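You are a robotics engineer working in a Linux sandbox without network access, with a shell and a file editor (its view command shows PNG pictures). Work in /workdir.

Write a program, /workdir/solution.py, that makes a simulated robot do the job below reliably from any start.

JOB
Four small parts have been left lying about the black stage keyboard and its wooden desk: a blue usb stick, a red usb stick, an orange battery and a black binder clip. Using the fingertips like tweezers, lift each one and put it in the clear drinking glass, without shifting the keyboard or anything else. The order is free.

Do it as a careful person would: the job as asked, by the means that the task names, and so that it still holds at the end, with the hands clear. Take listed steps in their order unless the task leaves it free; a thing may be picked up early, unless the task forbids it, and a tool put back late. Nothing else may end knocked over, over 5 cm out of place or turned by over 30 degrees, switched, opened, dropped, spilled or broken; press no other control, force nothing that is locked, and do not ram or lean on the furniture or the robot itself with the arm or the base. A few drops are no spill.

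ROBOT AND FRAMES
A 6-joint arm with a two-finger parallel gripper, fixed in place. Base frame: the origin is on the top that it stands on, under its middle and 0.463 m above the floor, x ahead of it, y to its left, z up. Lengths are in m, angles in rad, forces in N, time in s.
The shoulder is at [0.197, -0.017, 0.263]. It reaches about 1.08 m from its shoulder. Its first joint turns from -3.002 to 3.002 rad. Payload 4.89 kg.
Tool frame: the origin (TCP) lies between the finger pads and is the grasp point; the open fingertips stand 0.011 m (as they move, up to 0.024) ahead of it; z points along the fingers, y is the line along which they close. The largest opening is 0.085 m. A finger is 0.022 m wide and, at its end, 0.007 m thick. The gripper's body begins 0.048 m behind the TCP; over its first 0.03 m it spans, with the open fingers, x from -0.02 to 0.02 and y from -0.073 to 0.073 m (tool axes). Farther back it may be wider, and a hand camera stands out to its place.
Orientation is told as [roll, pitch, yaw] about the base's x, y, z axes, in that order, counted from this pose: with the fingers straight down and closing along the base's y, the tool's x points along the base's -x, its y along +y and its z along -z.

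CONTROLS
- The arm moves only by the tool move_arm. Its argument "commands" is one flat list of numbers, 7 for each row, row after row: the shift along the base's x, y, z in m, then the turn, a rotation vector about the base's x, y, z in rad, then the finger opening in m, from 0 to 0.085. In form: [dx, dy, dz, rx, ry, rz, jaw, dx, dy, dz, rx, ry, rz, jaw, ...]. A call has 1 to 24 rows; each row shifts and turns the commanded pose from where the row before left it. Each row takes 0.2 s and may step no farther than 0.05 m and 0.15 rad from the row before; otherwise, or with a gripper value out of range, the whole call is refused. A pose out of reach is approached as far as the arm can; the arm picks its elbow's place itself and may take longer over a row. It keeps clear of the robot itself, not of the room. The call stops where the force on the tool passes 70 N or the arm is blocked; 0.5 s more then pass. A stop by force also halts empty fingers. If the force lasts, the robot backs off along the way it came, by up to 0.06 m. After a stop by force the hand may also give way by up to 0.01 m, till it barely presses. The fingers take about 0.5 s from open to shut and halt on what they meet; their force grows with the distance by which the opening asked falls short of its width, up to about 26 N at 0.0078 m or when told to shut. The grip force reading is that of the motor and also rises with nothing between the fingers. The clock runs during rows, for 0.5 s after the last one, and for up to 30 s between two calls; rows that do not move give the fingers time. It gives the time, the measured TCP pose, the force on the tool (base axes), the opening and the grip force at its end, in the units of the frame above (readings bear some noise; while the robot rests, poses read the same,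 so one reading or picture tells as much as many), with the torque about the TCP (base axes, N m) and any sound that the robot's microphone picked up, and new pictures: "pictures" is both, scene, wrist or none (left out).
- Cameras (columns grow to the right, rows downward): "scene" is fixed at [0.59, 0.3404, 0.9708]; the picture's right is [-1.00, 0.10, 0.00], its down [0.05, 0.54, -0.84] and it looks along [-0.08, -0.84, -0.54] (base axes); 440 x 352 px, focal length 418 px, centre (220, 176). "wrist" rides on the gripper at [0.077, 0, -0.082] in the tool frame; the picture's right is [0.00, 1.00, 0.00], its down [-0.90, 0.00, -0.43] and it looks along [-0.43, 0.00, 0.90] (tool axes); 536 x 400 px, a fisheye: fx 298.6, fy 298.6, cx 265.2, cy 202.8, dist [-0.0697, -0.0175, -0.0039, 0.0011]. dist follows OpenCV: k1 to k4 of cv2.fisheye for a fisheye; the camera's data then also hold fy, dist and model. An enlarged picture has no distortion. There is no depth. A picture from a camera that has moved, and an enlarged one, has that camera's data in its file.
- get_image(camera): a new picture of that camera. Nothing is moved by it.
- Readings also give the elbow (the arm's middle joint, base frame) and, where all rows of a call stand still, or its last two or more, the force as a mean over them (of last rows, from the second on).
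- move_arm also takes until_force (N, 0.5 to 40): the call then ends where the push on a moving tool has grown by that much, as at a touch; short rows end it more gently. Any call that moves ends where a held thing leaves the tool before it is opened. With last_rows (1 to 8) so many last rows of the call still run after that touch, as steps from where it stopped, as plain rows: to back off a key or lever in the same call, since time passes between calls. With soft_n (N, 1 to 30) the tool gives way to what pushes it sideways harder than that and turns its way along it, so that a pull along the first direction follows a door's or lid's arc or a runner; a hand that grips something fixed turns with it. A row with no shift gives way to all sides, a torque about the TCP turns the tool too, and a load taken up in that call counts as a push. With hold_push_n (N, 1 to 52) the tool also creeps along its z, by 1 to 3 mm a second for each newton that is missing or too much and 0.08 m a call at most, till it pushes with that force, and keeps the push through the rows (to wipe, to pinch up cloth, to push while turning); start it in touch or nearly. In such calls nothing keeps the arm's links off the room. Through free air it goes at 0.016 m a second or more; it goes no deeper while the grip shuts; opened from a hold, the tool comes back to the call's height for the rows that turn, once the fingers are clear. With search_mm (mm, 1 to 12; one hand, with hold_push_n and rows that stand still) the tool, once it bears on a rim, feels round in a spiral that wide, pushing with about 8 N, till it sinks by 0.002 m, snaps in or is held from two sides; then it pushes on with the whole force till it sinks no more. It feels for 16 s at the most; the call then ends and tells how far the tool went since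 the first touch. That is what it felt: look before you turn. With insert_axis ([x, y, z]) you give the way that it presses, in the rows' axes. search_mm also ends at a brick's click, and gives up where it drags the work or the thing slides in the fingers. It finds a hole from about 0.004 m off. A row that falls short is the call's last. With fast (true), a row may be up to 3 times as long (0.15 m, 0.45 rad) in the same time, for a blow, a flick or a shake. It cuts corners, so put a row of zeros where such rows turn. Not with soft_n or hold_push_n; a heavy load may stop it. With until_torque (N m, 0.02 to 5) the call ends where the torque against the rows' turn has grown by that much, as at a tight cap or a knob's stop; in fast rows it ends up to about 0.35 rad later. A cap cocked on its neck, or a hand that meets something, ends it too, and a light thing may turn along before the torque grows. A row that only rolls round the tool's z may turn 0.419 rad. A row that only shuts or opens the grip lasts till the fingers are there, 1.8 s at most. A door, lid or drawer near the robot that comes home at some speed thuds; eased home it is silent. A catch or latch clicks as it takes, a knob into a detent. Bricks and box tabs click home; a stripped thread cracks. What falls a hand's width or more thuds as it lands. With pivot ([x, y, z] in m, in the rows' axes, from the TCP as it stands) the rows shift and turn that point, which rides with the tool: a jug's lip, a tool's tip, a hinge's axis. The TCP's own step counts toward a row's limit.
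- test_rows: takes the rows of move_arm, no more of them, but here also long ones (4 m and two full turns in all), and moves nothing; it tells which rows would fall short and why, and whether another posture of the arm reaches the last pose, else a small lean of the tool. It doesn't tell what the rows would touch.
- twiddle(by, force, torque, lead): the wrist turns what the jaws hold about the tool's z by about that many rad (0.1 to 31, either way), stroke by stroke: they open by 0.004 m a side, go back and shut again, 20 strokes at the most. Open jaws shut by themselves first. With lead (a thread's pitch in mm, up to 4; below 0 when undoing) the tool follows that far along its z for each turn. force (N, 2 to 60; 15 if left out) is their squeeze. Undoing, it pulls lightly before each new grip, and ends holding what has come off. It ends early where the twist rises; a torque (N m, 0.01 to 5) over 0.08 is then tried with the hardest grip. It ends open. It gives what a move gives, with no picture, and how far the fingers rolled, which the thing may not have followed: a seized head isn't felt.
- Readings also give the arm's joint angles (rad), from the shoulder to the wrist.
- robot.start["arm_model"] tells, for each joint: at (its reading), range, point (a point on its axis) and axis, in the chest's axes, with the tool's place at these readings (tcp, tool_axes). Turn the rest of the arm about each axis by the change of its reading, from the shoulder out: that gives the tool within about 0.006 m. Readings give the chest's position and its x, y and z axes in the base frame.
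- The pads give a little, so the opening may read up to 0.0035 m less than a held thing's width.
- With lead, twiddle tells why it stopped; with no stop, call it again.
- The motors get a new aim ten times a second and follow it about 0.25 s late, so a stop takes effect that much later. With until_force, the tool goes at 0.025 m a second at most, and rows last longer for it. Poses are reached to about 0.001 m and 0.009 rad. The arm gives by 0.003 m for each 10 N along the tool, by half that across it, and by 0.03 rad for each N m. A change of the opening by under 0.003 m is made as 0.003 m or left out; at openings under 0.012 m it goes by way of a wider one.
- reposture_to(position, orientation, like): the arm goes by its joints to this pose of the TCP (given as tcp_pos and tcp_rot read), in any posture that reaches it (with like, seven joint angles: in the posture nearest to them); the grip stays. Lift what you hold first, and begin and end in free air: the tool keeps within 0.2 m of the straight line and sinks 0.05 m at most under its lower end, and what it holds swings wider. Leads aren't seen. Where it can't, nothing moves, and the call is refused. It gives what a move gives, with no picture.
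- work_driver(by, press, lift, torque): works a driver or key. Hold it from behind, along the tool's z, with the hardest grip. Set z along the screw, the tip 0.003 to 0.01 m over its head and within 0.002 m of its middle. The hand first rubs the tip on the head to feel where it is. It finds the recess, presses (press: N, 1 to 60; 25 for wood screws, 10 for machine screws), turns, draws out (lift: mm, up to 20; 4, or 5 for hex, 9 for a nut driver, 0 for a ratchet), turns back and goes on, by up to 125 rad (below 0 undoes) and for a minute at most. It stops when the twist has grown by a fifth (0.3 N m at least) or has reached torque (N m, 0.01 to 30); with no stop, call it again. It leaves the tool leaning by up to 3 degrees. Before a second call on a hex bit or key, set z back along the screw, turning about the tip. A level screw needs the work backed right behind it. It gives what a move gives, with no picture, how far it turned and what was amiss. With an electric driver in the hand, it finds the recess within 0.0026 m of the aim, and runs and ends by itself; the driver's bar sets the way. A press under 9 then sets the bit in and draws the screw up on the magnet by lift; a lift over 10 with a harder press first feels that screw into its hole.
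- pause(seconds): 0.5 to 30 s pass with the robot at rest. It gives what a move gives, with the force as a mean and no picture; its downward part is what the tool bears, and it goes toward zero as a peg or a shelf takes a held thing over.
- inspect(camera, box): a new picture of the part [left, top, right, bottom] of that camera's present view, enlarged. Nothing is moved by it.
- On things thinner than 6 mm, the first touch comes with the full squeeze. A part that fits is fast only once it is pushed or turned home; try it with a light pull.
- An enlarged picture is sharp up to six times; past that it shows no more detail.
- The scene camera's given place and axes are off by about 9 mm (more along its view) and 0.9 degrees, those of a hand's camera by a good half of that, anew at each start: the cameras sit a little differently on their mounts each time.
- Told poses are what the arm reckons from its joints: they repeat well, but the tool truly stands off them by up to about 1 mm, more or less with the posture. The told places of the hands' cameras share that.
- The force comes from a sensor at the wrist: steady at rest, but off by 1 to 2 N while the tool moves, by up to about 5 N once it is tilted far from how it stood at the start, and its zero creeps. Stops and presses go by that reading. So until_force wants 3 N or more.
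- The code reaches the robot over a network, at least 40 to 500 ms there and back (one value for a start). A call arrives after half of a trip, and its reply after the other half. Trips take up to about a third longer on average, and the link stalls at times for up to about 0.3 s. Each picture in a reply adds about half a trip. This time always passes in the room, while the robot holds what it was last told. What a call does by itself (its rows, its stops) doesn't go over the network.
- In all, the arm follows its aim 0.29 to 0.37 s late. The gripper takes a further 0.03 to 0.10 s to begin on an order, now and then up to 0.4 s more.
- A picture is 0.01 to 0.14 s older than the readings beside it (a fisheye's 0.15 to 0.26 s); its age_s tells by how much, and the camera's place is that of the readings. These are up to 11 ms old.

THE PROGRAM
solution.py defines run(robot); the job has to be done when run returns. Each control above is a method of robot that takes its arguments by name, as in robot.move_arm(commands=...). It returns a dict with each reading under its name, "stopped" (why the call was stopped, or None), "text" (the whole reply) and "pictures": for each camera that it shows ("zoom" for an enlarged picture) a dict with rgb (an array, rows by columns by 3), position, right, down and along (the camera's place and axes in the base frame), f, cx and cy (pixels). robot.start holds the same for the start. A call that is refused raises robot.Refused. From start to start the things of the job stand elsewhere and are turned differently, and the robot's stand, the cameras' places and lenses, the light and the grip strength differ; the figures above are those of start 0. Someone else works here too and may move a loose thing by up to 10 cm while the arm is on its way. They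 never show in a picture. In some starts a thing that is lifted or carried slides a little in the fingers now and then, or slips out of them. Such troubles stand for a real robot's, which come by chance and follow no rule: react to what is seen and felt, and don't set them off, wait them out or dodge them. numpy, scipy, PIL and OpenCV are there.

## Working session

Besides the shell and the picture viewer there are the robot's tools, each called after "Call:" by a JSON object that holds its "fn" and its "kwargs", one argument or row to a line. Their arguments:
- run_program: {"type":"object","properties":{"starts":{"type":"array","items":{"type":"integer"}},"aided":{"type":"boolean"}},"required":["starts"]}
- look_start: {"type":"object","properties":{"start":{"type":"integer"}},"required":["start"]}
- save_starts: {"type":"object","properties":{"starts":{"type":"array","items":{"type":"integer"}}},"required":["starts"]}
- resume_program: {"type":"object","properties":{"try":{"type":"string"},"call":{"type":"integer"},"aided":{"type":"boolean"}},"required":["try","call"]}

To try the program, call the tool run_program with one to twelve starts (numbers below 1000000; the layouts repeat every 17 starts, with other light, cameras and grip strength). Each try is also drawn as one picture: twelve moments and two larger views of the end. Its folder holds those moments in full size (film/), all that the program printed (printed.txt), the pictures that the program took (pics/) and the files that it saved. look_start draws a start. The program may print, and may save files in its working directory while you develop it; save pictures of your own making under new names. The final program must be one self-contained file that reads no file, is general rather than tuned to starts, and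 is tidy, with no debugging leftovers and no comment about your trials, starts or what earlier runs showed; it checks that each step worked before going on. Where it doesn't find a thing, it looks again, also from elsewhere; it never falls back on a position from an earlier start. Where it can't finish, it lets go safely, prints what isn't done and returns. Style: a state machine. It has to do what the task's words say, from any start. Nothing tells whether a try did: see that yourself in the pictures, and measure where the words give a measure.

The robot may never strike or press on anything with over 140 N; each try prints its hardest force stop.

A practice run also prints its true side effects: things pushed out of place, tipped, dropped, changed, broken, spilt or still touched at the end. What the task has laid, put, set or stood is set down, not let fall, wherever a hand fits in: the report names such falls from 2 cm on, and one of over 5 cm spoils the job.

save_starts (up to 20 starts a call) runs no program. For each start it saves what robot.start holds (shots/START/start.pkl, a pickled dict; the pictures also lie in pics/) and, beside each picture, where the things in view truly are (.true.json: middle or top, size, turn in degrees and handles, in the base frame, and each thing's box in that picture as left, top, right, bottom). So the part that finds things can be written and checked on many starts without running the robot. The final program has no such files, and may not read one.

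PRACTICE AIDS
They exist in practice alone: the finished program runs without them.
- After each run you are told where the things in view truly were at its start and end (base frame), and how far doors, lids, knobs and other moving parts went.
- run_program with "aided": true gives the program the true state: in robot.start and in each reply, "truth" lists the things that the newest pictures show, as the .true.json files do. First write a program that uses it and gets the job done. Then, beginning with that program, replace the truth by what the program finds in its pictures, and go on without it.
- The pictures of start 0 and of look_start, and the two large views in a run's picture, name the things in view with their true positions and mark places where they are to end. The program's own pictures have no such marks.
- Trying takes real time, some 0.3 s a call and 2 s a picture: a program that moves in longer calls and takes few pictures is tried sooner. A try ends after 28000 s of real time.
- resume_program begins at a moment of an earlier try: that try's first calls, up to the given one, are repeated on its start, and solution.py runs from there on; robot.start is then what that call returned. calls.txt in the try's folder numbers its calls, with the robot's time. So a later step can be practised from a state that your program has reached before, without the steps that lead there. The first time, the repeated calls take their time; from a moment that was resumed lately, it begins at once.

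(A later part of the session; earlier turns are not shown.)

```bash
cd /workdir/dev; ls; wc -l src/*.py
```

```text
base.py
build.py
cliponly.py
data.py
ed.py
forcedrag.py
gather1.py
gather2.py
hook.py
inject.py
kin.py
mont.py
o2.py
off.py
prep.py
probe.py
sol.py
src
src_015
src_018
src_021
src_023
story.py
summ.py
t1.py
t10.py
t11.py
t12.py
t13.py
t14.py
t15.py
t16.py
t17.py
t18.py
t19.py
t2.py
t20.py
t21.py
t22.py
t23.py
t24.py
t25.py
t26.py
t27.py
t28.py
t29.py
t3.py
t30.py
t31.py
t32.py
t33.py
t34.py
t35.py
t36.py
t37.py
t38.py
t38b.py
t39.py
t4.py
t5.py
t6.py
t7.py
t8.py
t9.py
vis.py
  107 src/a_head.py
  195 src/b_view.py
  310 src/c_find.py
  401 src/d_room.py
  524 src/e_job.py
 1537 total
```

```bash
cd /workdir/dev; cat src/a_head.py src/d_room.py
```

```text
"""Pick two USB sticks, a battery and a binder clip off a keyboard and its desk and put them in a glass.

The hand camera surveys the place from many sides. Those pictures calibrate the camera and give a point
cloud, against which every motion is planned. Each part is then measured from close by, pinched, carried
and let go as deep in the glass as the hand fits. The class Job at the end is the state machine.

A pose is [x, y, z, lean about x, lean about y, yaw]: the downward tool, turned by yaw and then leaned.
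"""
from dataclasses import dataclass
from itertools import product

import cv2
import numpy as np
from scipy import ndimage
from scipy.optimize import least_squares
from scipy.sparse import coo_matrix
from scipy.sparse.csgraph import connected_components
from scipy.spatial.transform import Rotation

UP = np.array([0.0, 0.0, 1.0])
TOOL_DOWN = np.diag([-1.0, 1.0, -1.0])
JAW_OPEN = 0.085
CAMERA_IN_TOOL = np.array([0.077, 0.0, -0.082])
TOOL_Z_IN_CAMERA = np.array([0.0, -0.431, 0.902])

GLASS_HEIGHT = 0.085
GLASS_RADIUS = 0.0408
GLASS_WALL = 0.0024
GLASS_TAPER = 0.08
GLASS_FLOOR = 0.011

POST_SWING = -1.8       # beyond this angle of the first joint the arm meets the post on its base
POST_HEAD = np.array([-0.08, -0.22, 0.97])
SURVEY_HEIGHT = 0.66    # until the room is mapped the hand stays up here, above everything on the desk
RELEASE_PLAY = 0.004    # by how much the fingers open inside the glass
BLOCKED = 50.0          # the cost of a pose that can't be taken


class Setback(Exception):
    """A step didn't work out; the job goes on another way, shunning the pose that may be to blame."""

    def __init__(self, reason, pose=None):
        super().__init__(reason)
        self.pose = pose


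# ---------------------------------------------------------------- geometry

def turn(vector):
    """Rotation matrix (or matrices) of a rotation vector."""
    return Rotation.from_rotvec(vector).as_matrix()


def unit(vectors):
    return vectors / np.linalg.norm(vectors, axis=-1, keepdims=True)


def wrap(angle, period=2 * np.pi):
    return (angle + period / 2) % period - period / 2


def heading(vector):
    return np.arctan2(vector[..., 1], vector[..., 0])


def level(angle):
    """Horizontal unit vector(s) with that heading."""
    return np.stack([np.cos(angle), np.sin(angle), np.zeros_like(angle)], -1)


def tool_axes(poses):
    flat = np.reshape(poses, (-1, 6))
    axes = turn(np.c_[flat[:, 3:5], np.zeros(len(flat))]) @ turn(flat[:, 5:] * UP) @ TOOL_DOWN
    return axes.reshape(np.shape(poses)[:-1] + (3, 3))


def pose_of(position, axes):
    """The pose(s) with these tool axes; the yaw lies within half a turn of zero."""
    lean = np.cross(UP, -axes[..., 2]) / np.sinc(np.arccos(np.clip(-axes[..., 2:, 2], -1, 1)) / np.pi)
    yaw = heading(-(turn(-lean) @ axes)[..., 0])
    return np.concatenate([position, lean[..., :2], yaw[..., None]], -1)


def placed(poses, points):
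    """Points of the tool frame in the base frame, for each pose."""
    return poses[..., None, :3] + points[:, :3] @ np.swapaxes(tool_axes(poses), -1, -2)


def shifted(pose, shift):
    return pose + np.concatenate([shift, np.zeros_like(shift)], -1)


def along(polyline, spacing):
    """Evenly spaced points on a polyline, each with its tangent."""
    points, tangents = [], []
    for a, b in zip(np.array(polyline[:-1], float), np.array(polyline[1:], float)):
        count = max(1, round(np.linalg.norm(b - a) / spacing))
        points += [a + (b - a) * (k + 0.5) / count for k in range(count)]
        tangents += [unit(b - a)] * count
    return np.array(points), np.array(tangents)


def tip_reach(jaw):
    """How far the fingertips stand ahead of the TCP at an opening."""
    return 0.0104 + np.sqrt(0.05715 ** 2 - (0.0376 - (JAW_OPEN - jaw) / 2) ** 2) - 0.04304


# ---------------------------------------------------------------- the room and the planning of motions

def distance_field(solid, reach):
    """For each cell of a volume the distance to the nearest solid one, in cells and up to reach."""
    squares = np.stack([np.minimum(cv2.distanceTransform(np.uint8(~layer), cv2.DIST_L2, cv2.DIST_MASK_PRECISE), reach)
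                        for layer in np.moveaxis(solid, 2, 0).copy()], 2) ** 2
    return np.sqrt(ndimage.grey_erosion(squares, structure=-np.arange(-reach, reach + 1.0)[None, None] ** 2))


class Room:
    """The place as a point cloud shows it: the desk's height, the surfaces on it and distances to obstacles."""
    CELL = 0.004
    THICKNESS = 0.045

    def __init__(self, cloud):
        radius = np.hypot(cloud[:, 0], cloud[:, 1])
        near = cloud[(radius > 0.4) & (radius < 0.9) & (cloud[:, 2] > 0.0)]
        layers = np.unique(np.floor(near / [0.01, 0.01, 0.002]).astype(int), axis=0)[:, 2]
        widest = 0.002 * (ndimage.uniform_filter1d(np.bincount(layers).astype(float), 3).argmax() + 0.5)
        self.desk = np.median(near[np.abs(near[:, 2] - widest) < 0.004, 2])
        self.middle = np.r_[np.percentile(near[near[:, 2] > self.desk - 0.01, :2], (1, 99), axis=0).mean(0), self.desk]
        self.grid = patch(self.middle, 0.44, self.CELL)
        self.corner = self.grid[0, 0] - 0.02 * UP
        self.shape = np.array(self.grid.shape[:2] + (round(0.46 / self.CELL),))
        cells = self.cells(cloud)
        inside = ((cells >= 0) & (cells < self.shape)).all(1)
        self.cloud = cloud[inside]
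        self.glass = None
        self.shunned = []       # poses at which something went wrong
        self.travel_height = self.desk + GLASS_HEIGHT + 0.015      # clears the glass, wherever it is put
        self.build()

    def cells(self, points):
        return np.rint((points - self.corner) / self.CELL).astype(int)

    def build(self):
        counts = np.zeros(self.shape, np.float32)
        np.add.at(counts, tuple(self.cells(self.cloud).T), 1)
        levels = self.corner[2] + self.CELL * np.arange(self.shape[2])

        running = np.cumsum(counts[:, :, levels < self.desk + 0.16], 2)
        gap, nearest = ndimage.distance_transform_edt(running[..., -1] == 0, return_indices=True)
        self.heights = ndimage.median_filter(levels[(running >= running[..., -1:] / 2).argmax(2)][tuple(nearest)], 3)
        self.raised = ndimage.uniform_filter(np.float32(self.heights > self.desk + 0.05), 31)
        pieces = ndimage.label(gap <= 2)[0]
        top = ndimage.binary_fill_holes(pieces == np.bincount(pieces[pieces > 0]).argmax())
        self.inland = ndimage.distance_transform_edt(top) * self.CELL - 0.015
        self.work = (self.inland > -0.005) & (np.hypot(self.grid[..., 0], self.grid[..., 1]) < 0.93)

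        counts *= levels > self.desk + 0.01
        solid = (counts > 0) & (ndimage.uniform_filter(counts, 3) * 27 > 5.5)
        pieces = ndimage.label(solid, np.ones((3, 3, 3)))[0]
        solid &= (levels > self.desk + 0.04) | (np.bincount(pieces[solid]) > 60)[pieces]    # low specks are noise
        depth = round(self.THICKNESS / self.CELL) | 1
        solid = ndimage.maximum_filter1d(solid, depth, axis=2, origin=-(depth // 2))
        solid |= (top & (self.heights > self.desk + 0.05))[..., None] & (levels < self.heights[..., None])
        self.field = (distance_field(solid, 25) - np.maximum(distance_field(~solid, 8) - 1, 0)) * self.CELL

    def open_desk(self):
        """The points of the largest connected piece of bare desk."""
        pieces = ndimage.label(self.work & (np.abs(self.heights - self.desk) < 0.007))[0]
        return self.grid[pieces == np.bincount(pieces[pieces > 0]).argmax()]

    def lookouts(self, region, first):
        """Points on the surfaces that cover a region of the grid between them, in order of distance from first."""
        points, chosen = self.surface(self.grid[region & (self.inland > 0.02)]), []
        points = points[np.argsort(np.linalg.norm((points - first)[:, :2], axis=1))]
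        while len(points):
            chosen.append(points[0])
            points = points[np.linalg.norm((points - points[0])[:, :2], axis=1) > 0.115]
        return chosen

    def flatten(self, centre, radius, height):
        """Takes a loose thing that stands on the desk out of the cloud; build() makes that count."""
        within = np.linalg.norm((self.cloud - centre)[:, :2], axis=1) < radius
        self.cloud[within & (self.cloud[:, 2] < self.desk + height), 2] = self.desk

    def lookup(self, chart, points):
        cells = np.clip(self.cells(points), 0, self.shape - 1)
        return chart[cells[..., 0], cells[..., 1]]

    def surface(self, grid):
        """The grid, laid onto the surfaces on which a part may rest."""
        return grid + UP * (self.lookup(self.heights, grid) - grid[..., 2])[..., None]

    def clutter_distance(self, points):
        """Distance to what stands on the desk, other than the glass and the parts."""
        cells = np.moveaxis((points - self.corner) / self.CELL, -1, 0)
        return ndimage.map_coordinates(self.field, cells, order=1, mode="constant", cval=0.1)

    def distance(self, points):
        return np.minimum(self.clutter_distance(points), points[..., 2] - self.desk - 0.003)

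    def glass_distance(self, points):
        """Distance to the wall of the glass, from inside or outside."""
        if self.glass is None:
            return np.ones(points.shape[:-1])
        x, y, z = np.moveaxis(points - self.glass, -1, 0)
        wall = GLASS_RADIUS + GLASS_TAPER * np.minimum(z, 0)
        return np.hypot(np.hypot(x, y) - wall, np.maximum(z, 0)) - GLASS_WALL / 2

    def elbow_room(self, points):
        """How far points on the desk are from its edge, from the glass and from anything beside or above them."""
        return np.minimum.reduce([self.lookup(self.inland, points), self.glass_distance(points) - 0.03,
                                  self.clutter_distance(points + 0.03 * UP), self.clutter_distance(points + 0.2 * UP)])

    def from_glass_axis(self, points):
        return np.linalg.norm((points - self.glass)[..., :2], axis=-1)

    def over_glass(self, points):
        return self.from_glass_axis(points) < GLASS_RADIUS - 0.005


def hand_spheres(jaw):
    """Spheres [x, y, z, radius] in the tool frame that cover the hand and its camera."""
    tip, half = tip_reach(jaw), jaw / 2
    pivot = (0.0105, half + 0.0257, tip - 0.049)
    rods = [((0.0078, half + 0.0035, tip), (0.0078, half + 0.0035, tip - 0.024), 0.0038, 0.008),
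            ((0.006, half + 0.005, tip - 0.022), (0.007, half + 0.013, tip - 0.042), 0.005, 0.008),
            (pivot, (0.0105, 0.058 + 0.1 * jaw, -0.078), 0.0072, 0.014)]
    spheres = [(side * x, other * y, z, radius) for start, end, radius, spacing in rods
               for x, y, z in along([start, end], spacing)[0] for side, other in product((-1, 1), repeat=2)]
    spheres += [(side * x, other * y, z, 0.0072) for x, y, z in (pivot, (0.0105, 0.058 + 0.1 * jaw, -0.082))
                for side, other in product((-1, 1), repeat=2)]
    spheres += [(0.0, y, -0.072, 0.024) for y in (-0.024, 0.0, 0.024)]
    spheres += [(0.0, 0.0, -z, 0.04) for z in np.arange(0.11, 0.3, 0.025)]
    spheres += [(-0.04, 0.0, -0.1, 0.024), (-0.04, 0.0, -0.177, 0.015),
                (0.082, 0.0, -0.098, 0.022), (0.055, 0.0, -0.108, 0.018)]
    return np.array(spheres)


def underside(poses, spheres):
    """The height of the lowest point of the spheres, for each pose."""
    return poses[..., 2] + (tool_axes(poses)[..., 2, :] @ spheres[:, :3].T - spheres[:, 3]).min(-1)


def wrist_links(poses, axes):
    """Points along the wrist's links, and whether the arm can take each pose."""
    shoulder = np.array([0.06, 0.0, 0.263])
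    centre = poses[..., :3] - 0.242 * axes[..., 2]
    spoke = centre - shoulder
    swing = heading(spoke) - np.arcsin(np.minimum(0.134 / np.hypot(spoke[..., 0], spoke[..., 1]), 1))
    sideways = level(swing + np.pi / 2)
    knee = centre - 0.1 * unit(np.cross(axes[..., 2], sideways))
    forearm = knee - 0.134 * sideways
    feasible = (np.linalg.norm(forearm - shoulder, axis=-1) < 0.805) & (np.abs(swing - poses[..., 5]) < 2.9)
    feasible &= (np.hypot(poses[..., 0], poses[..., 1]) > 0.42) & (np.linalg.norm(poses[..., 3:5], axis=-1) < 1.02)
    feasible &= (swing > POST_SWING) & (np.linalg.norm(forearm - POST_HEAD, axis=-1) > 0.2)
    return np.stack([(centre + knee) / 2, knee, (knee + forearm) / 2, forearm], -2), feasible


def strain(room, poses, spheres, glass=True, snug=False):
    """How unwelcome each pose is: 0 in free air, about 1 when close to something, over BLOCKED when impossible."""
    points = placed(poses, spheres)
    links, feasible = wrist_links(poses, tool_axes(poses))
    gaps = (room.distance(points) - spheres[:, 3]) * np.where(snug & (spheres[:, 2] > -0.02), 2.2, 1)
    gap = np.minimum(gaps.min(-1), room.distance(links).min(-1) - 0.06)
    if glass:
        gap = np.minimum(gap, 2 * (room.glass_distance(points) - spheres[:, 3]).min(-1))
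    cost = np.maximum(1 - gap / 0.03, 0) ** 2 + BLOCKED * ((gap < 0.0) | ~feasible)
    for pose in room.shunned:
        cost += np.exp(-np.sum(((poses - pose) / [0.05, 0.05, 0.05, 0.3, 0.3, 0.5]) ** 2, -1))
    return cost


def obscured(room, poses, target):
    """Whether the hand camera would see the target through the glass, or not at all."""
    line = target + (placed(poses, CAMERA_IN_TOOL[None]) - target) * np.linspace(0.15, 1, 24)[:, None]
    return np.minimum(room.glass_distance(line) - 0.007, room.distance(line) - 0.002).min(-1) < 0


def effort(start, poses):
    """A small cost for the way from one pose to others."""
    change = poses - start
    return 0.1 * np.linalg.norm(change[..., :3], axis=-1) + 0.02 * np.linalg.norm(change[..., 3:], axis=-1)


def leans(amounts, directions=8):
    return [np.zeros(2)] + [amount * level(angle)[:2] for amount in amounts
                            for angle in np.arange(directions) * 2 * np.pi / directions]


def yaws_near(position, count):
    """Yaws spread over the range that the last joint has at this place."""
    return heading(position) - 0.2 + np.linspace(-2.75, 2.75, count)


def in_joint_range(poses):
    """The same poses, with the yaws wound to within the range that the last joint has there."""
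    middle = heading(poses)[..., None] - 0.2
    return np.concatenate([poses[..., :5], middle + wrap(poses[..., 5:] - middle)], -1)


def plan_route(room, start, goal, spheres, carrying=False):
    """Poses that lead to the goal clear of the room; a carried part stays low and over the desk."""
    shares = np.linspace(0, 1, 14, endpoint=False)[:, None]

    def cost(vias):
        corners = np.concatenate([np.broadcast_to(start, (len(vias), 1, 6)), vias,
                                  np.broadcast_to(goal, (len(vias), 1, 6))], 1)
        legs = np.diff(corners, axis=1)
        poses = corners[:, :-1, None] + legs[:, :, None] * shares
        lengths = np.linalg.norm(legs[..., :3], axis=-1) + 0.04 * np.linalg.norm(legs[..., 3:], axis=-1)
        lowest = underside(poses, spheres)
        rate = 1 + 8 * strain(room, poses, spheres, False, carrying) + 1000 * np.maximum(floor - lowest, 0)
        if carrying:
            rate += 20 * (lowest - floor) + 40 * np.maximum(0.07 - room.lookup(room.inland, poses[..., :3]), 0)
        return (rate.mean(-1) * lengths).sum(-1), poses

    floor = min(room.travel_height, underside(start, spheres), underside(goal, spheres))
    random = np.random.default_rng(0)
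    vias = start + (goal - start) * np.array([[1 / 3], [2 / 3]])
    length = np.linalg.norm((goal - start)[:3]) + 0.04 * np.linalg.norm((goal - start)[3:])
    if cost(vias[None])[0][0] > 1.2 * length:
        spread = np.tile([0.07, 0.07, 0.06, 0.1, 0.1, 0.1 + 0.3 * abs(goal[5] - start[5])], (2, 1))
        best = vias[None]
        for _ in range(20 if carrying else 7):
            trials = np.concatenate([best, vias + spread * random.standard_normal((90, 2, 6))])
            best = trials[np.argsort(cost(trials)[0])[:10]]
            vias, spread = best.mean(0), 0.7 * best.std(0) + 0.3 * spread
        vias = best[0]
    route = cost(vias[None])[1]
    route = route[np.linalg.norm((route - start) / [1, 1, 1, 10, 10, 10], axis=-1) > 0.01]
    if len(route) and strain(room, route, spheres - [0, 0, 0, 0.003], glass=False).max() > BLOCKED:
        raise Setback("no free way for the hand")
    return [vias[0], vias[1], goal]


def plan_view(room, start, target, distance, direction, spheres, yaw=None):
    """A free pose from which the camera sees the target from about that distance and direction."""
    yaws = yaws_near(target, 17)
    poses = np.array([np.r_[0, 0, 0, lean, each] for each in yaws for lean in leans((0.25, 0.5, 0.75))])
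    poses = shifted(poses, target - tool_axes(poses) @ [0.045, 0.0, distance + CAMERA_IN_TOOL[2]])
    sight = placed(poses, CAMERA_IN_TOOL[None])[:, 0] - target
    line = target + sight[:, None] * np.linspace(0.06 / distance, 1, 30)[:, None]
    cost = 3 * strain(room, poses, spheres) + np.linalg.norm(unit(sight) - unit(direction), axis=1)
    cost += 2 * (room.distance(line).min(1) < 0.008)
    cost += BLOCKED * (underside(poses, spheres) < room.travel_height)
    cost += effort(start, poses) if yaw is None else 0.4 * np.abs(poses[:, 5] - yaw)
    if cost.min() > BLOCKED:
        raise Setback("no free place to look from")
    return poses[cost.argmin()]


@dataclass
class Hold:
    """A way to take a part: pinched across its body or by its ends, or dragged by the shut fingertips."""
    middle: np.ndarray      # the point of the part's underside between the fingers, or of its top under them
    axes: np.ndarray        # of a hand square to what the part rests on
    width: float
    opening: float
    corners: np.ndarray     # of the part, once the closing fingers have turned it square to themselves
    cost: float
    skew: float = 0.0       # between the part and the open fingers
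    by_ends: bool = False
    pull: np.ndarray = None


@dataclass
class Grasp:
    hold: Hold
    pinch: np.ndarray       # the pose in which the fingers close
    hover: np.ndarray       # the pose from which the hand goes down
    aside: np.ndarray       # a pose beside that, for a second view

    def above(self, height):
        """The pose on the way down that is by so much higher than the pinch."""
        return self.pinch + (self.hover - self.pinch) * height / (self.hover - self.pinch)[2]


def holds(part, corners, foot, length_axis, normal, width):
    """The ways to pinch a part whose underside has its middle at foot, the plain ones at the least cost."""
    length = part.body[0] + part.tail[0]
    ways = [(skew, part.pinch + shift, 2 * abs(skew) + 30 * abs(shift))
            for skew in (0.0, -0.35, 0.35, -0.65, 0.65) for shift in np.array([0.0, -0.3, 0.2]) * part.body[0]]
    ways += [(np.pi / 2, part.tail[0] / 2, 2.0)]
    for (skew, shift, cost), play, flip in product(ways, (0.014, 0.006), (0.0, np.pi)):
        by_ends, middle = skew == np.pi / 2, foot + shift * length_axis
        span = length if by_ends else width / np.cos(skew) + 0.022 * np.tan(abs(skew))
        forward = turn((skew + flip) * normal) @ length_axis
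        squared = corners if by_ends else middle + (corners - middle) @ turn(skew * normal).T
        yield Hold(middle, np.c_[forward, np.cross(forward, normal), -normal], length if by_ends else width,
                   span + play, squared, cost + 0.6 * (play < 0.01), 0.0 if by_ends else skew, by_ends)


def drags(room, top):
    """The ways to drag a part across the desk to where the hand has more room."""
    pulls = level(np.arange(16) * np.pi / 8)[:, None] * np.array([0.04, 0.07, 0.1, 0.14])[:, None]
    track = top + pulls * np.linspace(0.25, 1, 8)[:, None, None, None]
    free = (room.glass_distance(track) > 0.014) & (room.lookup(room.inland, track) > 0.02)
    gain = np.minimum(room.elbow_room(top + pulls), 0.04) - room.elbow_room(top[None])
    gain = (gain - 0.1 * np.linalg.norm(pulls, axis=-1)) * free.all(0)
    for way, yaw in product(np.argsort(-gain.max(1))[:4], np.arange(8) * np.pi / 4):
        if gain[way].max() > 0.005:
            cost = 2.0 + 30 * (gain.max() - gain[way].max())
            yield Hold(top, turn(yaw * UP) @ TOOL_DOWN, 0.0, 0.0, top[None], cost, pull=pulls[way, gain[way].argmax()])


def pinch_poses(hold, clearance, height):
    """The leaning hand's poses for a hold, with the fingertips just above what the part rests on, and their costs."""
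    pitch, roll = np.radians(list(product(np.arange(-56, 57, 8), (0, -3, 3, -7, 7, -14, 14, -24, 24)))).T
    axes = hold.axes @ turn(np.c_[roll, pitch, np.zeros(len(roll))])
    tips = np.array([(x, side * (jaw / 2 + y), tip_reach(jaw)) for jaw in (hold.width, hold.opening)
                     for x, y, side in product((-0.011, 0.011), (0.0, 0.007), (-1, 1))])
    normal = -hold.axes[:, 2]
    touching = np.c_[-0.008 * np.clip(pitch / 0.6, -1, 1), np.zeros(len(pitch)), np.full(len(pitch), tips[0, 2])]
    positions = hold.middle - np.einsum("nij,nj->ni", axes, touching)
    lowest = (positions - hold.middle) @ normal + (normal @ axes @ tips.T).min(1)
    poses = in_joint_range(pose_of(positions + np.outer(clearance - lowest, normal), axes))
    tilting = np.abs(roll) * (0.008 / height) ** 2 * max(hold.width / 0.018, 0.5) * (3 + 30 * np.abs(roll))
    return poses, hold.cost + 1.5 * pitch ** 2 + (0.3 + 4 * abs(hold.skew)) * np.abs(pitch) + tilting + roll ** 2


def plan_grasp(room, start, part, sighting, like=None):
    """The least awkward grasp for which there is room, or the one most like a pose that was chosen before."""
    length_axis = sighting.axes[:, 0]
    on_edge = abs(sighting.axes[2, 1]) > abs(sighting.axes[2, 2]) and not part.round
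    width, height = part.body[:0:-1] if on_edge else part.body[1:]
    normal = sighting.axes[:, 1 if on_edge else 2]
    normal = normal * np.sign(normal[2])
    foot = sighting.centre - normal * height / 2
    on_desk = foot[2] < room.desk + 0.003 and normal[2] > 0.99
    if on_desk:
        foot, normal, length_axis = np.r_[foot[:2], room.desk], UP, level(heading(length_axis))
    rise = max(room.travel_height + 0.003 - foot[2], 0.05)
    offsets = np.array([(-0.07, 0.0, 0.0), (-0.045, 0.04, 0.0), (-0.045, -0.04, 0.0), (0.0, 0.06, 0.0),
                        (0.0, -0.06, 0.0)])
    ways = list(holds(part, sighting.place(part.corners()), foot, length_axis, normal, width))
    if on_desk and not (part.round or on_edge):
        ways += drags(room, foot + height * UP)
    clearance = 0.0007 if on_desk else height - (0.011 if part.round else 0.0065)      # keeps the fingers off keys
    best, least, shares = None, BLOCKED, np.linspace(0, 1, 8)[:, None, None]
    for hold in sorted(ways, key=lambda each: each.cost):
        poses, costs = pinch_poses(hold, clearance, height)
        costs += effort(start, poses) if like is None else 2 * np.linalg.norm((poses - like)[:, 3:], axis=1)
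        poses, costs = poses[costs < least], costs[costs < least]
        if not len(poses):
            continue
        axes, spheres = tool_axes(poses), hand_spheres(hold.opening)
        low = spheres[:, 2] > tip_reach(hold.opening) - 0.04
        hovers = shifted(poses, axes[..., 2] * rise / axes[:, 2:, 2])
        line = poses + (hovers - poses) * shares
        if hold.pull is not None:
            line = np.concatenate([line, shifted(poses, hold.pull * shares), shifted(line, hold.pull)])
        costs += strain(room, line, spheres[~low]).max(0)
        fingers = placed(line, spheres[low])
        costs += BLOCKED * ((room.glass_distance(fingers) - spheres[low, 3]).min((0, 2)) < 0.001)
        lifted = hold.corners + (line - poses)[:, :, None, :3]
        within = room.from_glass_axis(lifted) < GLASS_RADIUS + GLASS_TAPER * (lifted[..., 2] - room.glass[2])
        costs += 200 * (within * (lifted[..., 2] < room.glass[2]) * (room.glass_distance(lifted) + 0.004)).max((0, 2))
        if on_desk:
            crowding = (spheres[low, 3] + 0.002 - room.clutter_distance(fingers)).max((0, 2))
            costs += 500 * np.maximum(crowding, 0) + BLOCKED * (crowding > 0.01)
        asides = shifted(hovers, np.einsum("nij,kj->kni", axes, offsets))
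        asides[..., 2] = np.maximum(asides[..., 2], hovers[:, 2])
        aside_costs = strain(room, asides, hand_spheres(min(hold.opening + 0.016, JAW_OPEN)))
        aside_costs = np.where(aside_costs < BLOCKED, aside_costs / 2, BLOCKED) + 3 * (0.07 + offsets[:, :1])
        aside_costs += 0.4 * obscured(room, asides, sighting.centre)
        costs += aside_costs.min(0) + 0.8 * obscured(room, hovers, sighting.centre)
        k = costs.argmin()
        if costs[k] < least:
            best, least = Grasp(hold, poses[k], hovers[k], asides[aside_costs[:, k].argmin(), k]), costs[k]
    if best is None:
        raise Setback("no room for the hand at the " + part.name)
    return best


def plan_insertion(room, start, width, held):
    """The poses above and inside the glass between which the held points go in deepest, clear of everything."""
    hand = hand_spheres(width + RELEASE_PLAY)
    spheres = np.r_[hand, np.c_[held, np.zeros(len(held))]]
    tip = np.array([0.0, 0.0, tip_reach(width)])
    options = np.array([np.r_[0, 0, 0, lean, yaw] for yaw in np.r_[start[5], yaws_near(room.glass, 19)]
                        for lean in leans((0.12, 0.24, 0.36, 0.48, 0.6), 12)])
    options = shifted(options, room.glass - 0.025 * UP - tool_axes(options) @ tip)
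    ways = (UP - tool_axes(options)[..., 2]) / 2
    ways /= ways[:, 2:]
    lean = np.linalg.norm(options[:, 3:5], axis=1)
    line = shifted(options, ways * np.array([-0.012, 0.02, 0.055])[:, None, None])
    costs = strain(room, line, hand[hand[:, 2] < -0.03], glass=False).max(0) + 1.2 * lean ** 2 + 0.1 * lean
    costs += effort(start, options)
    rises = np.arange(0.05, -0.018, -0.002)
    offsets = patch(np.zeros(3), 0.012, 0.002).reshape(-1, 3)
    plans = []
    for index in np.argsort(costs)[:10]:
        poses = shifted(options[index], offsets[:, None] + ways[index] * rises[:, None])
        points = placed(poses, spheres)
        outside = (points[..., 2] < room.glass[2]) & (room.from_glass_axis(points) > GLASS_RADIUS)
        gaps = np.minimum.accumulate((room.glass_distance(points) * ~outside - spheres[:, 3]).min(-1), 1)
        best = np.clip(gaps, 0, 0.007).sum(1).argmax()
        last = max(np.sum(gaps[best] > 0.002) - 1, 0)
        inside = poses[best, last]
        lift = room.travel_height + 0.003 - underside(inside, spheres)
        plans.append((costs[index] + 30 * (rises[last] - rises[-1]) + BLOCKED * (rises[last] > 0.01),
                      shifted(inside, ways[index] * lift), inside))
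    cost, above, inside = min(plans, key=lambda plan: plan[0])
    if cost > BLOCKED:
        raise Setback("no room for the hand at the glass")
    return above, inside
```

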